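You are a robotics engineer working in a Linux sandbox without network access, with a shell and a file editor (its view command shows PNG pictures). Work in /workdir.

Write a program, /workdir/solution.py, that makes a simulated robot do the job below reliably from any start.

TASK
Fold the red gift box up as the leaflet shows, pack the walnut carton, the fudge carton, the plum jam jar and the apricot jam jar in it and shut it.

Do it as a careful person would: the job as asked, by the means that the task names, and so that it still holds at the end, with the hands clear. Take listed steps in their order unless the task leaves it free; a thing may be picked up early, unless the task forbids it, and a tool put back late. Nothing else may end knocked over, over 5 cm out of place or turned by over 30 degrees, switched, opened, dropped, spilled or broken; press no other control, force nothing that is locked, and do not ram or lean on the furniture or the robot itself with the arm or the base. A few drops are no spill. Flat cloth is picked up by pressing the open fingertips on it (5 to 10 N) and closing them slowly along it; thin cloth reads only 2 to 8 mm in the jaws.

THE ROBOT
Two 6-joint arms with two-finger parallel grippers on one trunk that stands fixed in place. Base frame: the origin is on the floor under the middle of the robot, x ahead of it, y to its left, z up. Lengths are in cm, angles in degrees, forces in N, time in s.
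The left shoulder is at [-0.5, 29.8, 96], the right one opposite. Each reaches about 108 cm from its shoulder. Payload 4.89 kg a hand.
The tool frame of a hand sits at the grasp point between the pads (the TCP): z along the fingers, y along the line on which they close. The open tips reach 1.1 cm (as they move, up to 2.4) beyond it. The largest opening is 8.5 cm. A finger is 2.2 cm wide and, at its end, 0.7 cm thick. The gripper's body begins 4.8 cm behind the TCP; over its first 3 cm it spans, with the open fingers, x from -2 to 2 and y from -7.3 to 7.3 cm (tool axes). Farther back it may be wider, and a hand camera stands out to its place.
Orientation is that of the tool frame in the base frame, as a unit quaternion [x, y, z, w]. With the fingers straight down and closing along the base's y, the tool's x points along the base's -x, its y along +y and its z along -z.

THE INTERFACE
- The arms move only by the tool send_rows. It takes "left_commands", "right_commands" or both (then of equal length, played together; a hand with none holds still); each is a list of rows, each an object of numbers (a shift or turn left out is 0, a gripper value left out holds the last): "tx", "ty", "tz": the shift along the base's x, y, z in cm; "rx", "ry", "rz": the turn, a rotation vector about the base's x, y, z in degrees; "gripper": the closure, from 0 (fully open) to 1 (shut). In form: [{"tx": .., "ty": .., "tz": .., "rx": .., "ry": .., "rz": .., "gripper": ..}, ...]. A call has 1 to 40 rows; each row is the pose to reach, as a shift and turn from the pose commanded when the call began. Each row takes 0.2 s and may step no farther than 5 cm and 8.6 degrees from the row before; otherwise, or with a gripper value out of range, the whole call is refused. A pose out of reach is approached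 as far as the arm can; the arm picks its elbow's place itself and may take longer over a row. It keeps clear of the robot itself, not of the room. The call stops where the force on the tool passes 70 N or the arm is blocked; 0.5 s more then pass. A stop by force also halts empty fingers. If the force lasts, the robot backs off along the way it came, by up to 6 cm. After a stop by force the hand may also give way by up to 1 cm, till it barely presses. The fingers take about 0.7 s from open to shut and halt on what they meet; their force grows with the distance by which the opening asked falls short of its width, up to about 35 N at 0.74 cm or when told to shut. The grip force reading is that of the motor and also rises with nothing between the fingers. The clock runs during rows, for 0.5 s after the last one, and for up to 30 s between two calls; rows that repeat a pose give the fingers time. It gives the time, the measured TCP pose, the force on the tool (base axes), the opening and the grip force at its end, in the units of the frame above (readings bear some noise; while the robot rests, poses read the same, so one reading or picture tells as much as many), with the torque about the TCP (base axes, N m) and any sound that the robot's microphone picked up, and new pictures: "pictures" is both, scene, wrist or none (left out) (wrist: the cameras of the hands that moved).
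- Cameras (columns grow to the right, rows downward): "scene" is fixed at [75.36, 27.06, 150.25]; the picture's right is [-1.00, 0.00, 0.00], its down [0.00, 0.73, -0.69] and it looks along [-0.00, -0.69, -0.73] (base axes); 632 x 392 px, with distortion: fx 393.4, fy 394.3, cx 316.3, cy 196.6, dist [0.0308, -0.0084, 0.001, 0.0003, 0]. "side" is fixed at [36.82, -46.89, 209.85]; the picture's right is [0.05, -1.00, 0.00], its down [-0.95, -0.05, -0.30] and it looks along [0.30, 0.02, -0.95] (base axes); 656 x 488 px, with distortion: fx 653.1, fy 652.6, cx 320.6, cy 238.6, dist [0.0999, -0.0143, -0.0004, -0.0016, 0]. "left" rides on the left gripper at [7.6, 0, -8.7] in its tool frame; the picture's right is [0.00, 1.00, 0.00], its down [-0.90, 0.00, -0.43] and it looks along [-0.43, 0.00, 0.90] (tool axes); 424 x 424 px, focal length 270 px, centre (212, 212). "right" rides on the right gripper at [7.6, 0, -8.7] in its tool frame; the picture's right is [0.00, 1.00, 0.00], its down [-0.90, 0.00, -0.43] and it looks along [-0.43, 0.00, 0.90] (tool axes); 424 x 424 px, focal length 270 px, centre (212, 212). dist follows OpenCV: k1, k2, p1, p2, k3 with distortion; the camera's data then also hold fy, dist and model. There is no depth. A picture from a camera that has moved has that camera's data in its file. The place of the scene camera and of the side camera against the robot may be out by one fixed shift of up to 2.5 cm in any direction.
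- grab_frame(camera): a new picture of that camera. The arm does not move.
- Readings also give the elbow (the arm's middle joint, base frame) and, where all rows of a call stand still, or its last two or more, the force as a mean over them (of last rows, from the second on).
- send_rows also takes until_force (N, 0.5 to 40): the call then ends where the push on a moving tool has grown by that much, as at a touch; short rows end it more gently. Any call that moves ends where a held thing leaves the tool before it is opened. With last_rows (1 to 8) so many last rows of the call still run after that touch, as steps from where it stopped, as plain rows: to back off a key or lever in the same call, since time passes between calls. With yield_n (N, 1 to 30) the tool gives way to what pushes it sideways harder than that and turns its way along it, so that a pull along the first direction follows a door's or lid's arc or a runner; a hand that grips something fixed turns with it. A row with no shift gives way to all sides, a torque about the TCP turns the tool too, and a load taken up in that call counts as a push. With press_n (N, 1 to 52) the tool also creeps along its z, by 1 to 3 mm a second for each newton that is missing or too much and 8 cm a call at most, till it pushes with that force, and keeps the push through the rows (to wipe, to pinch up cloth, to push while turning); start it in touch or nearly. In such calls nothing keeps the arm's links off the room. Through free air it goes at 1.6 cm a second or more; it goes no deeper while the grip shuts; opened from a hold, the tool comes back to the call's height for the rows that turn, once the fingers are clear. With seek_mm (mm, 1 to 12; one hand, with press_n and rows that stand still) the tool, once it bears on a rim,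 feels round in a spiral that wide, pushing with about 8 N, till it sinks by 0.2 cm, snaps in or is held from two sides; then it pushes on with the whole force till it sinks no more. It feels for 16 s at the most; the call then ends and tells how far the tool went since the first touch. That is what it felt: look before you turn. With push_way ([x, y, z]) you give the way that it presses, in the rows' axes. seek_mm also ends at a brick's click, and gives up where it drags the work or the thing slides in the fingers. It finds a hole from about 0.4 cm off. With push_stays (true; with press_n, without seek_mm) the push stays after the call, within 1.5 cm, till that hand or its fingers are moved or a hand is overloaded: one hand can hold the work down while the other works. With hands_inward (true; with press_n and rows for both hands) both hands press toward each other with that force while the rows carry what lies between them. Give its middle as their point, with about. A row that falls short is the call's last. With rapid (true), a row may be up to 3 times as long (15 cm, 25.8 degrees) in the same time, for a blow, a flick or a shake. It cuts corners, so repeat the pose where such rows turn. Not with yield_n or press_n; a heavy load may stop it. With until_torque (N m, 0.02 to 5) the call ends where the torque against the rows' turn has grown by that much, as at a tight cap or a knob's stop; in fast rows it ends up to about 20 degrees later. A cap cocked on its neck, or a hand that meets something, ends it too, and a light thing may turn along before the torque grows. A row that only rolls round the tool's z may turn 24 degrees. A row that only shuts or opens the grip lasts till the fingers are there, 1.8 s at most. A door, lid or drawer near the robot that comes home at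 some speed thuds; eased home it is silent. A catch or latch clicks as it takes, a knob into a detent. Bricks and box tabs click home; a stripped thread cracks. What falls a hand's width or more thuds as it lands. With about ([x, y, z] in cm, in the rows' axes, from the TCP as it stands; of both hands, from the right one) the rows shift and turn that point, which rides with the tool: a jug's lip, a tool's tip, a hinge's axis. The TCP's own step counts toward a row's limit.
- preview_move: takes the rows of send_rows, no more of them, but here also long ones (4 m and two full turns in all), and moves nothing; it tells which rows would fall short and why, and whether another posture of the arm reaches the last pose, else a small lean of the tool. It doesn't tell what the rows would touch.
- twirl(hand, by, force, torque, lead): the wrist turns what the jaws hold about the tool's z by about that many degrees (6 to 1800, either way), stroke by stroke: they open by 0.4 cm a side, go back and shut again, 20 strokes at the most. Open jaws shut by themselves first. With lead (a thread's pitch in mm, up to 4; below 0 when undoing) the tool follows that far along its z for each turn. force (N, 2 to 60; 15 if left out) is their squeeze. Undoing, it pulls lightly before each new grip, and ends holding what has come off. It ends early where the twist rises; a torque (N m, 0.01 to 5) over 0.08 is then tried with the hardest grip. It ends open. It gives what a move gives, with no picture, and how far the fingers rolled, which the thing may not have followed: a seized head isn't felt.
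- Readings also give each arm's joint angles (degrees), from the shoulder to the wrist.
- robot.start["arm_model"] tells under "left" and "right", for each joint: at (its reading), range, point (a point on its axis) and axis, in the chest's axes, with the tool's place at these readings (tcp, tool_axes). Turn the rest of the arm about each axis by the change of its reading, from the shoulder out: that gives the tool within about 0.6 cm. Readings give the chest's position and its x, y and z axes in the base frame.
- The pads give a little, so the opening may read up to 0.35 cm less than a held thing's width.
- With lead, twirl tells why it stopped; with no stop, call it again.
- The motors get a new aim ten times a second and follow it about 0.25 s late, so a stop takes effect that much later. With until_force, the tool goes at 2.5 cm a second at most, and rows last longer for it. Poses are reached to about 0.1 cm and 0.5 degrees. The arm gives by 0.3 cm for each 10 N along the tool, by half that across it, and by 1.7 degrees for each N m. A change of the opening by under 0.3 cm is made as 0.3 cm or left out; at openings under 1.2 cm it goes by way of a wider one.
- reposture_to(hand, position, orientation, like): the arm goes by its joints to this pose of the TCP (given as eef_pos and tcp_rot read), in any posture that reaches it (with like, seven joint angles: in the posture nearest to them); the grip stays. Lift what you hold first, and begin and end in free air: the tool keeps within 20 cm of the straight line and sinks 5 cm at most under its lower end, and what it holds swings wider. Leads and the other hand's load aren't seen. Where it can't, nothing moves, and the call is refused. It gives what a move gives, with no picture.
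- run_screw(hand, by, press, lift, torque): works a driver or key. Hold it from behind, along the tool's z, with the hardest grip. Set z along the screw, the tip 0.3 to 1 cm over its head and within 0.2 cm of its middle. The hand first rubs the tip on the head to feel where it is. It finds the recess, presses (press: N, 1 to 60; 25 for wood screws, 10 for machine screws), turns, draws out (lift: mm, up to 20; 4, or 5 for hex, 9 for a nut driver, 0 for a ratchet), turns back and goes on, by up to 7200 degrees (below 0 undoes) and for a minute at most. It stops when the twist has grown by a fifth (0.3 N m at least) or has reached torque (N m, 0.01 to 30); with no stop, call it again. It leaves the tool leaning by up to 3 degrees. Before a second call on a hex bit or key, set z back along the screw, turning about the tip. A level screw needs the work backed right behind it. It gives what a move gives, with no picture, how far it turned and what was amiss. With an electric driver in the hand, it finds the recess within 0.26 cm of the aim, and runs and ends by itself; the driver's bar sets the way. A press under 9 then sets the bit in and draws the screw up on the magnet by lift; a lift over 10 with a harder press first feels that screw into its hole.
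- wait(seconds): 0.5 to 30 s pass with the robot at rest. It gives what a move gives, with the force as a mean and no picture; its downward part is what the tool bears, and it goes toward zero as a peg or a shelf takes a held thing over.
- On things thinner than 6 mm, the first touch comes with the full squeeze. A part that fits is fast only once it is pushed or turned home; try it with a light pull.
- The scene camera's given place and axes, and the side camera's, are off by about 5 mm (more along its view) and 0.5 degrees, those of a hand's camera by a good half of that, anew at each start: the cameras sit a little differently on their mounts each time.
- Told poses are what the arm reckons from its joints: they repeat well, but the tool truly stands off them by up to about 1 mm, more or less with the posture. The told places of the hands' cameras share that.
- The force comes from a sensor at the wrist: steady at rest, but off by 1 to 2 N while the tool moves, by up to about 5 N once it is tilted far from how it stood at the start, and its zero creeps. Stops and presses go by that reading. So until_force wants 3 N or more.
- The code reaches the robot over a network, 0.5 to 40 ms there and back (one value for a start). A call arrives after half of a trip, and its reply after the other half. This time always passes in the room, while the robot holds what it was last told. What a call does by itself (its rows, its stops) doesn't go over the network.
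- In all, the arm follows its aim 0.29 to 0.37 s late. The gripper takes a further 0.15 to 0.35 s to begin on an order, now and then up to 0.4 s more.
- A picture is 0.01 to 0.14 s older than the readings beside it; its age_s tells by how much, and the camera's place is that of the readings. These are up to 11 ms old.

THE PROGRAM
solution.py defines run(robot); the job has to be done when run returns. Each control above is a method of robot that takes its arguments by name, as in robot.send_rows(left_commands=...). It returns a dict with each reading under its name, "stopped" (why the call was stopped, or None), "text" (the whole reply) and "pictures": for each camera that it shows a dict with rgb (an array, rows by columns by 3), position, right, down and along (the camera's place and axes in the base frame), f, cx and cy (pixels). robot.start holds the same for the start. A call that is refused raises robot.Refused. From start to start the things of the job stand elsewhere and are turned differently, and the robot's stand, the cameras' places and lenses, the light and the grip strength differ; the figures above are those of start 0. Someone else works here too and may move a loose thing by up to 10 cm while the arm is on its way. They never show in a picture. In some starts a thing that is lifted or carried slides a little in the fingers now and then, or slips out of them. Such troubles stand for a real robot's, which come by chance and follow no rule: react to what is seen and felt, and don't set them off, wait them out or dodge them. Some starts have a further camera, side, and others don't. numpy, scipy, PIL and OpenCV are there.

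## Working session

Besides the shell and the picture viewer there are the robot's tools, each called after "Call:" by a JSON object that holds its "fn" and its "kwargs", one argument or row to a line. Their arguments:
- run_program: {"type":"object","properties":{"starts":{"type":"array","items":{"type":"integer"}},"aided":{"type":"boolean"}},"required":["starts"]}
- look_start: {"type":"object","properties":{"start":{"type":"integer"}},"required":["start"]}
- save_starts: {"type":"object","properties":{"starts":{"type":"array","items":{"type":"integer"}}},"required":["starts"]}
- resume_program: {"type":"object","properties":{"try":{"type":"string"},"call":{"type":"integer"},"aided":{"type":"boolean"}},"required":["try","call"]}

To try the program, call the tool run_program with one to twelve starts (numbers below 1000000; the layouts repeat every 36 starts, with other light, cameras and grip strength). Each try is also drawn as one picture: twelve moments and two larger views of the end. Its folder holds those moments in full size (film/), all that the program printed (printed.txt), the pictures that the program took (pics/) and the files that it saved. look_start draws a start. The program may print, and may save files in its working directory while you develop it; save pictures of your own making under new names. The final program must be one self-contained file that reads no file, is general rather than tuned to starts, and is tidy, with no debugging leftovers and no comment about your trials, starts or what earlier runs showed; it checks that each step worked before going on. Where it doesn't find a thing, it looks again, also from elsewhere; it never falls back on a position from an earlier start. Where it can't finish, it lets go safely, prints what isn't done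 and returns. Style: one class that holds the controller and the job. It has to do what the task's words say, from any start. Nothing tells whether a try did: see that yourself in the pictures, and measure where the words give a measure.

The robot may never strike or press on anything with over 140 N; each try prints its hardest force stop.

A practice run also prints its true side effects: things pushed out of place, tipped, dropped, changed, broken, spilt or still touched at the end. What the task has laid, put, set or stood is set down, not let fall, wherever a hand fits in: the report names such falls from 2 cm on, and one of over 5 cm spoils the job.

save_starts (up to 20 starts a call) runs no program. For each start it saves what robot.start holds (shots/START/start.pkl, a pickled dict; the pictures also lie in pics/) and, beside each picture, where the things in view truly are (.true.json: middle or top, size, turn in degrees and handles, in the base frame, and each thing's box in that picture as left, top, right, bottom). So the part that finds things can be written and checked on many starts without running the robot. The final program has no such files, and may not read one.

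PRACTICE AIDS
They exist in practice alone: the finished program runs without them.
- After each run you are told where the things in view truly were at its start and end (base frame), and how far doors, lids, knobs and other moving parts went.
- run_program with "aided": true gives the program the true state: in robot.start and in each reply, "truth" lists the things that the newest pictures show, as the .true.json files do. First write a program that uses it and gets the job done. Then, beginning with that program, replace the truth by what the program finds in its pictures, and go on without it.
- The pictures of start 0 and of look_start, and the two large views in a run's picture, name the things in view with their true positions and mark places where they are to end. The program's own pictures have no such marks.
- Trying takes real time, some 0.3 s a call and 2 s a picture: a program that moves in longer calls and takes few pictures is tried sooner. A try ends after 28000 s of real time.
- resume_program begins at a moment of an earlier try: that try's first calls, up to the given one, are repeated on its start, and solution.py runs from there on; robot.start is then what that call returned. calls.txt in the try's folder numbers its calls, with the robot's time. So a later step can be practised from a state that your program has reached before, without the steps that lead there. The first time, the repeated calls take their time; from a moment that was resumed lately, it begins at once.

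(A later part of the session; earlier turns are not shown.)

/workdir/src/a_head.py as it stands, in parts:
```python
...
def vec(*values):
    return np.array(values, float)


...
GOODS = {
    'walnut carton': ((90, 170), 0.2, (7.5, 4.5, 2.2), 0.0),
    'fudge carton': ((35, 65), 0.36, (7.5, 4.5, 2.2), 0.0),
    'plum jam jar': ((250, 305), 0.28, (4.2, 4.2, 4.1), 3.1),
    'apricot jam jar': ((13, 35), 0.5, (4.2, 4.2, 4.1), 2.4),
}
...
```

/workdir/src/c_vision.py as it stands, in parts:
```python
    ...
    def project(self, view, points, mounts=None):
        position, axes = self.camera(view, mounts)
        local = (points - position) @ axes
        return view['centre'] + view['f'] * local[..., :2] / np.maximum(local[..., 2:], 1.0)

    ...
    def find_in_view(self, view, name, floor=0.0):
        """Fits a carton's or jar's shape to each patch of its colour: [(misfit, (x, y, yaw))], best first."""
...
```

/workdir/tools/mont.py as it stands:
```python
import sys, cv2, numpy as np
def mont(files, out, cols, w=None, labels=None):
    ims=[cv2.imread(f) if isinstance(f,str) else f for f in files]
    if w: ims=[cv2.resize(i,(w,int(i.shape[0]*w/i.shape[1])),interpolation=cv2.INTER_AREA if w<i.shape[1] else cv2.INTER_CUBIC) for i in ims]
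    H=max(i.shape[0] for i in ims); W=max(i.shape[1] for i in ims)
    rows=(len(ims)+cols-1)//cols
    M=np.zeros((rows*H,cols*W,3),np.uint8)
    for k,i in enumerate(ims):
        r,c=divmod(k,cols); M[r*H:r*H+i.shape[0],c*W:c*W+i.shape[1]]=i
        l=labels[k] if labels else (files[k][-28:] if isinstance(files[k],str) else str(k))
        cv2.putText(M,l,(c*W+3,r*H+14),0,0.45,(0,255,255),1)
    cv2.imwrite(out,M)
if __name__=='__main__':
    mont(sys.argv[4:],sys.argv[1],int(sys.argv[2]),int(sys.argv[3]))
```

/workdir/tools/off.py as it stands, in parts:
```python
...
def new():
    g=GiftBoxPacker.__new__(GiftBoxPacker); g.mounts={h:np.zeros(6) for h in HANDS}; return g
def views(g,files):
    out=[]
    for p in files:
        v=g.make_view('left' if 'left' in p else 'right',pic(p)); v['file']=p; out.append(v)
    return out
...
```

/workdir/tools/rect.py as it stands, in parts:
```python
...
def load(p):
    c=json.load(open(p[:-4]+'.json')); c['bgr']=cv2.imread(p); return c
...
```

Call:
{"fn": "resume_program", "kwargs": {
  "try": "038_start3",
  "call": 74,
  "aided": true
}}

```text
start 3: the program ran to its end; ended at 150 s after 29 calls; force stops 0; side effects: gift is still touched; picture: runs/040_start3/film.png
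truly, at the start (base frame, cm): red gift box middle [80.0, -30.9, 74.1], turned -91.0 degrees; walnut carton middle [101.9, -11.8, 75.1], turned -87.0 degrees; red gift box inside top [80.4, -30.9, 74.3], turned -91.0 degrees; fudge carton middle [91.0, -53.1, 75.1], turned -90.0 degrees; plum jam jar middle [70.9, -0.2, 76.0], turned -69.0 degrees; apricot jam jar middle [73.4, -59.3, 76.0], turned -103.0 degrees; jar lid middle [72.5, 12.0, 75.3], turned 0.0 degrees; airlock cap middle [83.5, 8.5, 74.8], turned 0.0 degrees; red gift box left inner wall middle [80.2, -10.5, 74.1], turned to 0.0 degrees (shut 90.0, open 0.0); airlock float middle [83.5, 15.5, 75.7], turned 0.0 degrees; red gift box right front ear middle [70.6, -43.0, 74.1], turned to -0.0 degrees (shut 90.0, open 0.0); red gift box left front ear middle [70.8, -18.5, 74.1], turned to -0.0 degrees (shut 90.0, open 0.0); red gift box left wall top middle [80.1, -14.1, 74.1], turned to 0.0 degrees (shut 90.0, open 0.0); sauerkraut jar middle [77.5, 27.0, 80.2], turned -90.0 degrees; red gift box front wall middle [70.6, -30.8, 74.1], turned to 0.0 degrees (shut 90.0, open 0.0); red gift box left outer wall middle [80.1, -17.7, 74.1], turned to 0.0 degrees (shut 90.0, open 0.0)
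truly, at the end (base frame, cm): red gift box middle [72.8, -25.0, 74.1], turned -95.0 degrees; walnut carton middle [65.0, -69.0, 75.1], turned -90.0 degrees; red gift box inside top [73.2, -25.0, 74.3], turned -95.0 degrees; fudge carton middle [91.0, -53.1, 75.1], turned -90.0 degrees; plum jam jar middle [74.3, -78.0, 76.0], turned -99.0 degrees; apricot jam jar middle [65.3, -78.0, 76.0], turned -102.0 degrees; red gift box back wall middle [82.2, -25.8, 74.1], turned to 0.0 degrees (shut 90.0, open 0.0); red gift box left outer wall middle [74.1, -11.9, 74.2], turned to 0.1 degrees (shut 90.0, open 0.0); red gift box left back ear middle [83.3, -13.6, 74.2], turned to 0.2 degrees (shut 90.0, open 0.0); red gift box left wall top middle [74.4, -8.2, 74.2], turned to -0.0 degrees (shut 90.0, open 0.0); red gift box front wall middle [63.4, -24.1, 74.2], turned to 0.1 degrees (shut 90.0, open 0.0); red gift box left front ear middle [64.7, -11.9, 74.2], turned to 0.2 degrees (shut 90.0, open 0.0); red gift box left inner wall middle [74.7, -4.7, 74.2], turned to -0.0 degrees (shut 90.0, open 0.0); red gift box lid middle [91.5, -26.7, 74.2], turned to -0.0 degrees (shut 90.0, open 0.0); red gift box left lid wing middle [92.6, -15.6, 74.2], turned to 0.2 degrees (shut 90.0, open 0.0); red gift box right back ear middle [80.9, -38.0, 74.2], turned to 0.0 degrees (shut 90.0, open 0.0)
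truly, parts that move: red gift box left inner wall turns from 90 (shut) to 0 (open) degrees: 0 at the start, 0 to 0 on the way, -0 at the end; red gift box right front ear turns from 90 (shut) to 0 (open) degrees: -0 at the start, -0 to -0 on the way, 0 at the end; red gift box left front ear turns from 90 (shut) to 0 (open) degrees: -0 at the start, -0 to 0.2 on the way, 0.2 at the end; red gift box left wall top turns from 90 (shut) to 0 (open) degrees: 0 at the start, 0 to 0 on the way, -0 at the end; red gift box front wall turns from 90 (shut) to 0 (open) degrees: 0 at the start, 0 to 0.1 on the way, 0.1 at the end; red gift box left outer wall turns from 90 (shut) to 0 (open) degrees: 0 at the start, 0 to 0.1 on the way, 0.1 at the end; red gift box right outer wall turns from 90 (shut) to 0 (open) degrees: 0.2 at the start, 0.2 to 0.2 on the way, 0.2 at the end; red gift box back wall turns from 90 (shut) to 0 (open) degrees: 0 at the start, 0 to 0 on the way, 0 at the end
126.0 [-3.   3.1 40.7] [ 76.22 -20.21  76.53]
126.8 [-2.5  3.  40.2] [ 76.22 -20.21  76.53]
127.6 [-2.   2.7 40. ] [ 76.22 -20.21  76.53]
128.5 [-2.1  3.  40.4] [ 76.22 -20.21  76.53]
129.3 [-2.3  3.3 40.7] [ 76.22 -20.21  76.53]
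130.2 [-2.6  3.4 40.7] [ 76.23 -20.21  76.53]
131.0 [-2.5  3.3 40.2] [ 76.23 -20.21  76.53]
131.8 [-1.9  3.3 40.2] [ 76.23 -20.21  76.53]
132.7 [-3.2  4.4 40.6] [ 76.23 -20.21  76.53]
133.5 [-2.8  4.1 40.8] [ 76.23 -20.21  76.53]
134.4 [-2.9  4.1 40.9] [ 76.23 -20.21  76.53]
135.2 [-2.9  3.9 40.9] [ 76.23 -20.21  76.53]
136.1 [-2.7  3.5 40.9] [ 76.23 -20.21  76.53]
136.9 [-2.9  3.8 41. ] [ 76.23 -20.21  76.53]
144.0 [-1.4  3.5 41.9] [ 76.32 -20.18  76.53]
144.8 [-1.2  4.1 41.7] [ 76.32 -20.18  76.53]
145.7 [-1.1  3.9 41.8] [ 76.32 -20.18  76.53]
146.5 [-0.9  3.6 41.7] [ 76.32 -20.18  76.53]
147.4 [-0.9  3.6 41.8] [ 76.32 -20.18  76.53]
148.2 [-1.1  3.7 41.5] [ 76.32 -20.18  76.53]
149.1 [-1.2  3.6 41.9] [ 76.32 -20.18  76.53]
149.9 [-1.1  3.8 42. ] [ 76.32 -20.18  76.53]
```

View /workdir/view/a.png

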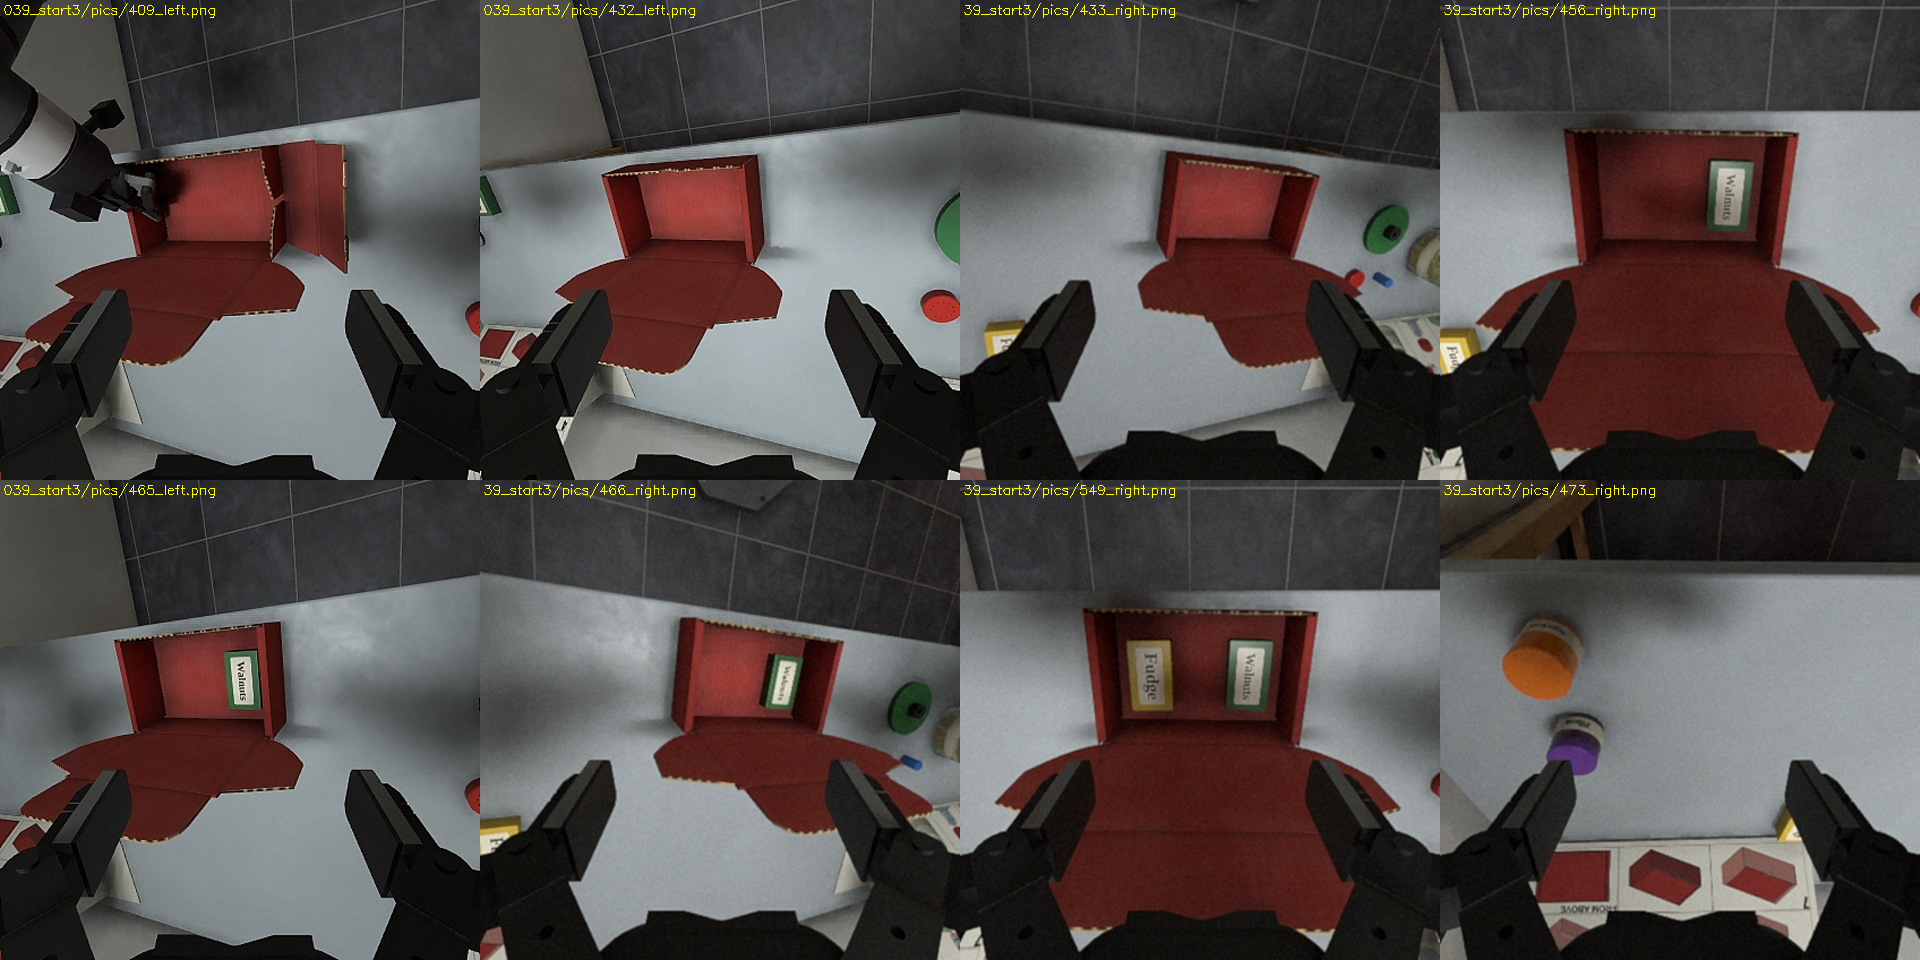

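```bash
cd /workdir/tools && cat > t4.py <<'E'
from off import *
from mont import mont
import pickle
st=pickle.load(open('/workdir/runs/039_start3/states.pkl','rb')); g=new(); g.mounts=pickle.loads(st[383])['mounts']
tiles=[]
for f,name,c,fl in (('039_start3/pics/456_right','walnut carton',(69,-18.3),.27),('039_start3/pics/549_right','fudge carton',(69,-28.6),.27),('039_start3/pics/466_right','walnut carton',(69,-18.3),.27),
   ('032_start0/pics/308_right','walnut carton',(70,-18),.27),('032_start0/pics/308_right','plum jam jar',(72,-23.5),.27),('032_start0/pics/308_right','apricot jam jar',(67.6,-23.5),.27),('032_start0/pics/308_right','fudge carton',(70,-29),.27),('039_start3/pics/441_right','walnut carton',(65,-69),0)):
    v=views(g,[f'/workdir/runs/{f}.png'])[0]; p=g.project(v,vec(*c,76)).astype(int); im=cv2.imread(v['file'])
    sl=np.s_[max(p[1]-64,0):p[1]+64,max(p[0]-64,0):p[0]+64]
    h=GOODS[name][0]; m=((v['saturation']>0.05)&(v['hue']>h[0])&(v['hue']<h[1]))
    m2=m&(v['saturation']>GOODS[name][1])
    tiles+=[cv2.resize(im[sl],(256,256),interpolation=cv2.INTER_CUBIC),cv2.resize(np.dstack([m*255,m2*255,m2*255]).astype(np.uint8)[sl],(256,256),interpolation=0)]
    print(name,np.percentile(v['hue'][sl][m[sl]],[5,50,95]),np.percentile(v['saturation'][sl][m[sl]],[5,25,50,95]),[(round(float(a),2),b) for a,b in g.find_in_view(v,name,fl)][:2])
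mont(tiles,'/workdir/view/a.png',6,None,['']*len(tiles))
E
python3 t4.py
```

```text
walnut carton [ 92.13 103.06 112.39] [0.1  0.15 0.23 0.38] [(0.5, array([ 69.86, -18.17,  -3.31]))]
fudge carton [35.56 38.59 40.74] [0.26 0.45 0.54 0.73] [(0.14, array([ 68.98, -28.7 ,   0.62]))]
walnut carton [ 92.14 106.45 115.16] [0.24 0.3  0.34 0.4 ] [(0.29, array([ 69.  , -17.66,  -1.85]))]
walnut carton [ 93.6  105.3  113.83] [0.13 0.19 0.27 0.38] [(0.46, array([ 70.48, -17.82,  -4.07]))]
plum jam jar [278.59 284.24 296.37] [0.46 0.47 0.48 0.6 ] [(0.08, array([ 72.65, -23.76,   0.  ]))]
apricot jam jar [14.72 20.59 34.42] [0.17 0.44 0.55 0.81] [(0.32, array([ 68.2 , -23.84,   0.  ])), (0.86, array([ 69.41, -28.98,   0.  ]))]
fudge carton [35.5  40.12 43.56] [0.14 0.17 0.49 0.71] [(0.12, array([ 70.14, -29.38,  -0.69]))]
walnut carton [100.3  112.77 119.96] [0.22 0.35 0.39 0.49] [(0.15, array([ 65.06, -68.98,   0.2 ]))]
```

View /workdir/view/a.png

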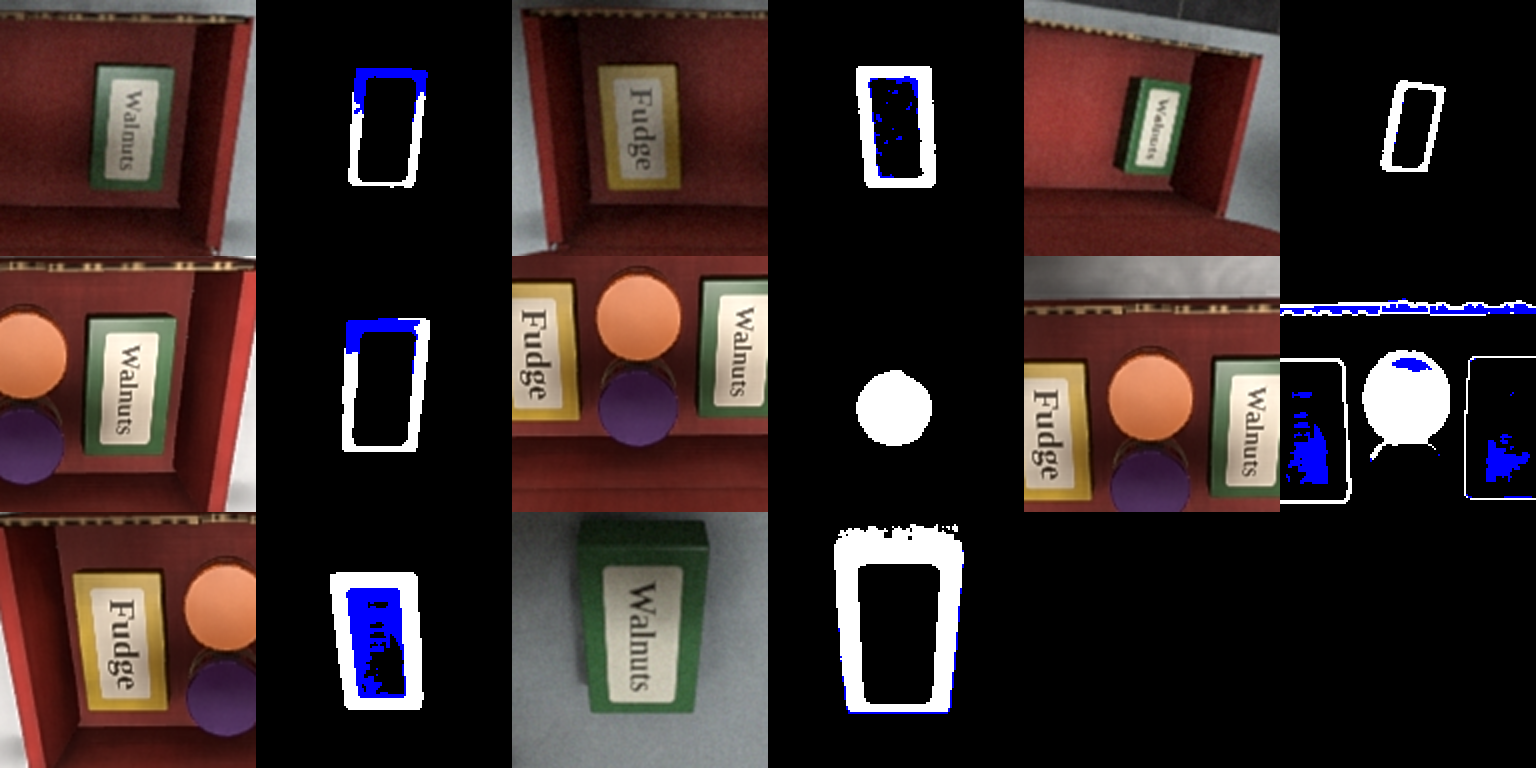

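```bash
cd /workdir; ls; wc -l src/*
```

```text
__pycache__
dev
dev_aided_backup
pics
runs
shots
solution.py
src
start0
tools
view
  119 src/a_head.py
  141 src/b_motion.py
  298 src/c_vision.py
  506 src/d_job.py
   67 src/z_debug.py
 1131 total
```

```bash
cd /workdir; cat src/a_head.py src/b_motion.py
```

```text
"""Folds the red gift box, packs two cartons and two jam jars in it and shuts it.

Lengths are in cm, angles in degrees, forces in N. The box has its own frame: its origin is
on the table under the middle of the bottom, u runs toward the lid, v to the left and w up.
"""
import math
import re

import cv2
import numpy as np
from scipy.optimize import least_squares
from scipy.spatial.transform import Rotation

LEFT, RIGHT = 'left', 'right'
HANDS = (LEFT, RIGHT)
SIDE = {LEFT: 1, RIGHT: -1}
OTHER = {LEFT: RIGHT, RIGHT: LEFT}
X, Y, Z = np.eye(3)
DOWN = np.diag([-1.0, 1.0, -1.0])

STILL = (None,)
OPEN, SHUT = 8.52, 0.0

TIP = 2.42                                  # the shut fingertips beyond the TCP
FINGER = 1.1                                # half a finger's width
SIDE_STIFFNESS = 66.0                       # N per cm, across the tool
CAMERA_AT = np.array([7.6, 0.0, -8.7])      # a hand's camera in its tool frame
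CAMERA_AXES = Rotation.from_euler('zy', [90, -25.5], degrees=True).as_matrix()

TABLE = 74.0
CARD = 0.27
HALF = CARD / 2
WORK_PLACE = dict(x=68.0, y=-23.0, yaw=0.0)  # where both arms reach all of the box
STAND_BY = {LEFT: np.array([55.0, 25.0, 104.0]), RIGHT: np.array([58.0, -55.0, 104.0])}
SHELF = [np.array([x, y], float) for y in (-78, -69) for x in (65, 74, 83)]  # spots for goods that are in the way

# Sights that cover the table: the camera's place, the point it looks at and its roll.
SURVEY = [
    ((66, -50, 116), (86, -52, TABLE), 0),
    ((78, -24, 116), (80, -42, TABLE), -75),
    ((66, -18, 114), (92, -12, TABLE), 0),
    ((68, -42, 116), (80, -15, TABLE), 75),
    ((68, -32, 116), (86, -32, TABLE), 0),
]


def vec(*values):
    return np.array(values, float)


def unit(v):
    return np.asarray(v, float) / np.linalg.norm(v)


def heading(angle):
    return vec(math.cos(math.radians(angle)), math.sin(math.radians(angle)))


def turn(axis, angle):
    """Rotation matrix about an axis."""
    return cv2.Rodrigues(unit(axis) * math.radians(angle))[0]


def tool_axes(fingers, closing):
    """Tool orientation from the direction of the fingers and the line on which they close."""
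    z = unit(fingers)
    y = unit(closing - z * (closing @ z))
    return np.column_stack([np.cross(y, z), y, z])


def tip_length(gap):
    """How far the fingertips reach beyond the TCP at an opening."""
    return math.sqrt(5.7 ** 2 - (gap / 2 - 0.55) ** 2) - 3.25


def closure(gap):
    return float(np.interp(gap, [0, 2.08, 4.28, 6.4, 8.52], [1, 0.75, 0.5, 0.25, 0]))


def cutting_plan():
    """The flat blank: panel -> (parent, point on the crease, outward direction, outline)."""
    def mirror(points):
        return points + [(u, -v) for u, v in points[::-1]]

    plan = {
        'bottom': (None, None, None, mirror([(-6.15, 9.8), (6.15, 9.8)])),
        'front wall': ('bottom', (-6.15, 0), (-1, 0), mirror([(-6.15, 9.5), (-12.7, 9.5)])),
        'back wall': ('bottom', (6.15, 0), (1, 0), mirror([(6.15, 9.5), (12.7, 9.5)])),
        'lid': ('back wall', (12.7, 0), (1, 0), mirror([(12.7, 8.7), (24.7, 8.7)])),
        'tuck': ('lid', (24.7, 0), (1, 0), mirror([(24.7, 8.2), (28.6, 8.2), (30.0, 7.6), (30.6, 6.2)])),
    }
    ear = [(6.4, 9.5), (12.45, 9.5), (12.25, 12.7), (10.9, 15.15), (6.4, 15.15)]
    wing = [(12.9, 8.7), (13.7, 10.7), (15.65, 12.7), (18.1, 14.35), (21.9, 14.35), (24.0, 8.7)]
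    for hand, s in SIDE.items():
        for name, parent, crease, outline in (
                ('front ear', 'front wall', 9.5, [(-u, v) for u, v in ear]),
                ('back ear', 'back wall', 9.5, ear),
                ('outer wall', 'bottom', 9.8, [(-6.25, 9.8), (6.25, 9.8), (6.25, 16.43), (-6.25, 16.43)]),
                ('rim', f'{hand} outer wall', 16.43, [(-6.25, 16.43), (6.25, 16.43), (6.25, 17.12), (-6.25, 17.12)]),
                ('inner wall', f'{hand} rim', 17.12, [(-5.8, 17.12), (5.8, 17.12), (5.55, 23.45), (-5.55, 23.45)]),
                ('wing', 'lid', 8.7, wing)):
            plan[f'{hand} {name}'] = (parent, (0, crease * s), (0, s), [(u, v * s) for u, v in outline])
    return plan


PANELS = cutting_plan()
FLAPS = [name for name in PANELS if name != 'bottom']
PLACE = ['x', 'y', 'yaw']

# name -> (range of hues, least saturation, size, height at which the colour begins)
GOODS = {
    'walnut carton': ((90, 170), 0.2, (7.5, 4.5, 2.2), 0.0),
    'fudge carton': ((35, 65), 0.36, (7.5, 4.5, 2.2), 0.0),
    'plum jam jar': ((250, 305), 0.28, (4.2, 4.2, 4.1), 3.1),
    'apricot jam jar': ((13, 35), 0.5, (4.2, 4.2, 4.1), 2.4),
}


class GiftBoxPacker:
    """Arm control, sight and the job. A step that goes wrong raises RuntimeError."""

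    def __init__(self, robot):
        self.robot = robot
        self.reply = robot.start
        self.aims = {hand: self.pose(hand) for hand in HANDS}
        self.mounts = {hand: np.zeros(6) for hand in HANDS}
        self.box = None
        self.goods = {}
        self.packed = []
        self.carrying = False
        self.heard = ''

    # ------------------------------------------------------------ arms

    def pose(self, hand):
        return vec(*self.reply[f'{hand}_eef_pos']), Rotation.from_quat(self.reply[f'{hand}_tcp_rot']).as_matrix()

    def force(self, hand):
        return vec(*self.reply[f'{hand}_contact_force'])

    def gap(self, hand):
        return self.reply[f'{hand}_finger_gap']

    def interpolate(self, ways, step, twist):
        """Cuts waypoints (position, axes, opening; None keeps the last) into rows, in time for all hands."""
        poses = {hand: [(*self.aims[hand], None)] for hand in ways}
        for targets in zip(*ways.values()):
            legs = []
            for hand, target in zip(ways, targets):
                position, axes, gap = (*target, None, None)[:3]
                start, start_axes, _ = poses[hand][-1]
                shift = np.zeros(3) if position is None else position - start
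                spin = np.zeros(3) if axes is None else Rotation.from_matrix(axes @ start_axes.T).as_rotvec()
                legs.append((hand, start, start_axes, shift, spin, gap))
            count = max(math.ceil(max(np.linalg.norm(shift) / step, np.degrees(np.linalg.norm(spin)) / twist, 1) - 1e-6)
                        for _, _, _, shift, spin, _ in legs)
            for hand, start, start_axes, shift, spin, gap in legs:
                poses[hand] += [(start + shift * k / count, cv2.Rodrigues(spin * k / count)[0] @ start_axes, gap)
                                for k in range(1, count + 1)]
        return {hand: way[1:] for hand, way in poses.items()}

    def row(self, hand, position, axes, gap=None):
        start, start_axes = self.aims[hand]
        spin = Rotation.from_matrix(axes @ start_axes.T).as_rotvec(degrees=True)
        row = dict(zip(('tx', 'ty', 'tz', 'rx', 'ry', 'rz'), map(float, (*(position - start), *spin))))
        return row if gap is None else {**row, 'gripper': closure(gap)}

    def play(self, ways, step=4.0, twist=8.0, **options):
        """Moves hands through their waypoints together. True if it ended early at a touch."""
        poses = self.interpolate(ways, step, twist)
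        part = {hand: way[:36] for hand, way in poses.items()}
        self.reply = self.robot.send_rows(
            **{f'{hand}_commands': [self.row(hand, *pose) for pose in way] for hand, way in part.items()}, **options)
        stopped, text = self.reply['stopped'], self.reply['text']
        self.heard += ' '.join(re.findall(r'heard: .*', text))
        short = 'out of reach' in text
        for hand, way in part.items():
            self.aims[hand] = self.pose(hand) if stopped or short or 'press_n' in options else way[-1][:2]
        done = 36
        if short:
            raise RuntimeError('a pose was out of reach')
        if stopped and 'left the tool' in stopped:
            if self.carrying:
                raise RuntimeError('the load slipped out of the fingers')
            done = int(re.search(r'row (\d+)', stopped).group(1))
            poses = {hand: way if done < len(way) else way + way[-1:] for hand, way in poses.items()}
        elif stopped and 'changed by' in stopped:
            return True
        elif stopped:
            raise RuntimeError('the arm met something')
        rest = {hand: way[done:] for hand, way in poses.items()}
        return all(rest.values()) and self.play(rest, step, twist, **options)

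    def move(self, hand, *way, **options):
        return self.play({hand: way}, **options)

    def grip(self, hand, gap):
        self.move(hand, (None, None, gap))

    def reach(self, targets, **options):
        """Moves through free air to {hand: (position, axes[, opening])} and makes sure of arriving."""
        self.play({hand: [target, STILL] for hand, target in targets.items()}, **options)
        for _ in range(4):
            poses = {hand: self.pose(hand) for hand in targets}
            late = {hand: target for hand, target in targets.items()
                    if np.linalg.norm(poses[hand][0] - target[0]) > 0.12
                    or Rotation.from_matrix(poses[hand][1] @ target[1].T).magnitude() > math.radians(0.8)}
            if not late:
                return
            self.play({hand: [STILL] * 3 for hand in late})
            self.aims.update({hand: self.pose(hand) for hand in late})
            self.play({hand: [target, STILL] for hand, target in late.items()})
        if any(np.linalg.norm(self.pose(hand)[0] - target[0]) > 0.4 for hand, target in targets.items()):
            raise RuntimeError('the arm did not arrive')

    def rise(self, hand, height):
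        position = self.aims[hand][0]
        if position[2] < TABLE + height - 0.1:
            self.move(hand, (vec(*position[:2], TABLE + height),))

    def travel(self, hand, position, axes, gap=None, height=14):
        """Up to a height over the table, across, and straight down to a pose."""
        self.rise(hand, height)
        self.reach({hand: (vec(*position[:2], max(position[2], TABLE + height)), axes, gap)})
        self.reach({hand: (position, axes)}, step=3.0)

    def back_off(self, hand, distance):
        position, axes = self.aims[hand]
        self.move(hand, (position - distance * axes[:, 2],))

    def press_down(self, hand, force, rows=7, **options):
        self.move(hand, *[STILL] * rows, press_n=force, push_way=[0, 0, -1], **options)

    def bear_on(self, hand, way, force, travel):
        """Inches sideways till the hand pushes with about that force; False if it meets nothing."""
        unloaded, start = self.force(hand), self.aims[hand][0]
        while (self.aims[hand][0] - start) @ way < travel:
            missing = force - (unloaded - self.force(hand)) @ way
            if missing < 0.15 * force:
                return True
            self.move(hand, (self.aims[hand][0] + way * (missing / SIDE_STIFFNESS + 0.02),), STILL)
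        return False

    def lift_off(self, hand, height=14):
        """Ends a press and takes the hand up."""
        self.move(hand, (self.aims[hand][0] + 1.5 * Z,), STILL)
        self.aims[hand] = self.pose(hand)
        self.rise(hand, height)

    def stand_by(self, hand):
        """Takes a hand out of the other one's way."""
        self.rise(hand, 24)
        self.reach({hand: (STAND_BY[hand], DOWN, OPEN)})

    def can_reach(self, hand, *poses):
        text = self.robot.preview_move(**{f'{hand}_commands': [self.row(hand, *pose) for pose in poses]})['text']
        return 'short by' not in text

    def dwell(self, seconds):
        self.reply = self.robot.wait(seconds=seconds)
```

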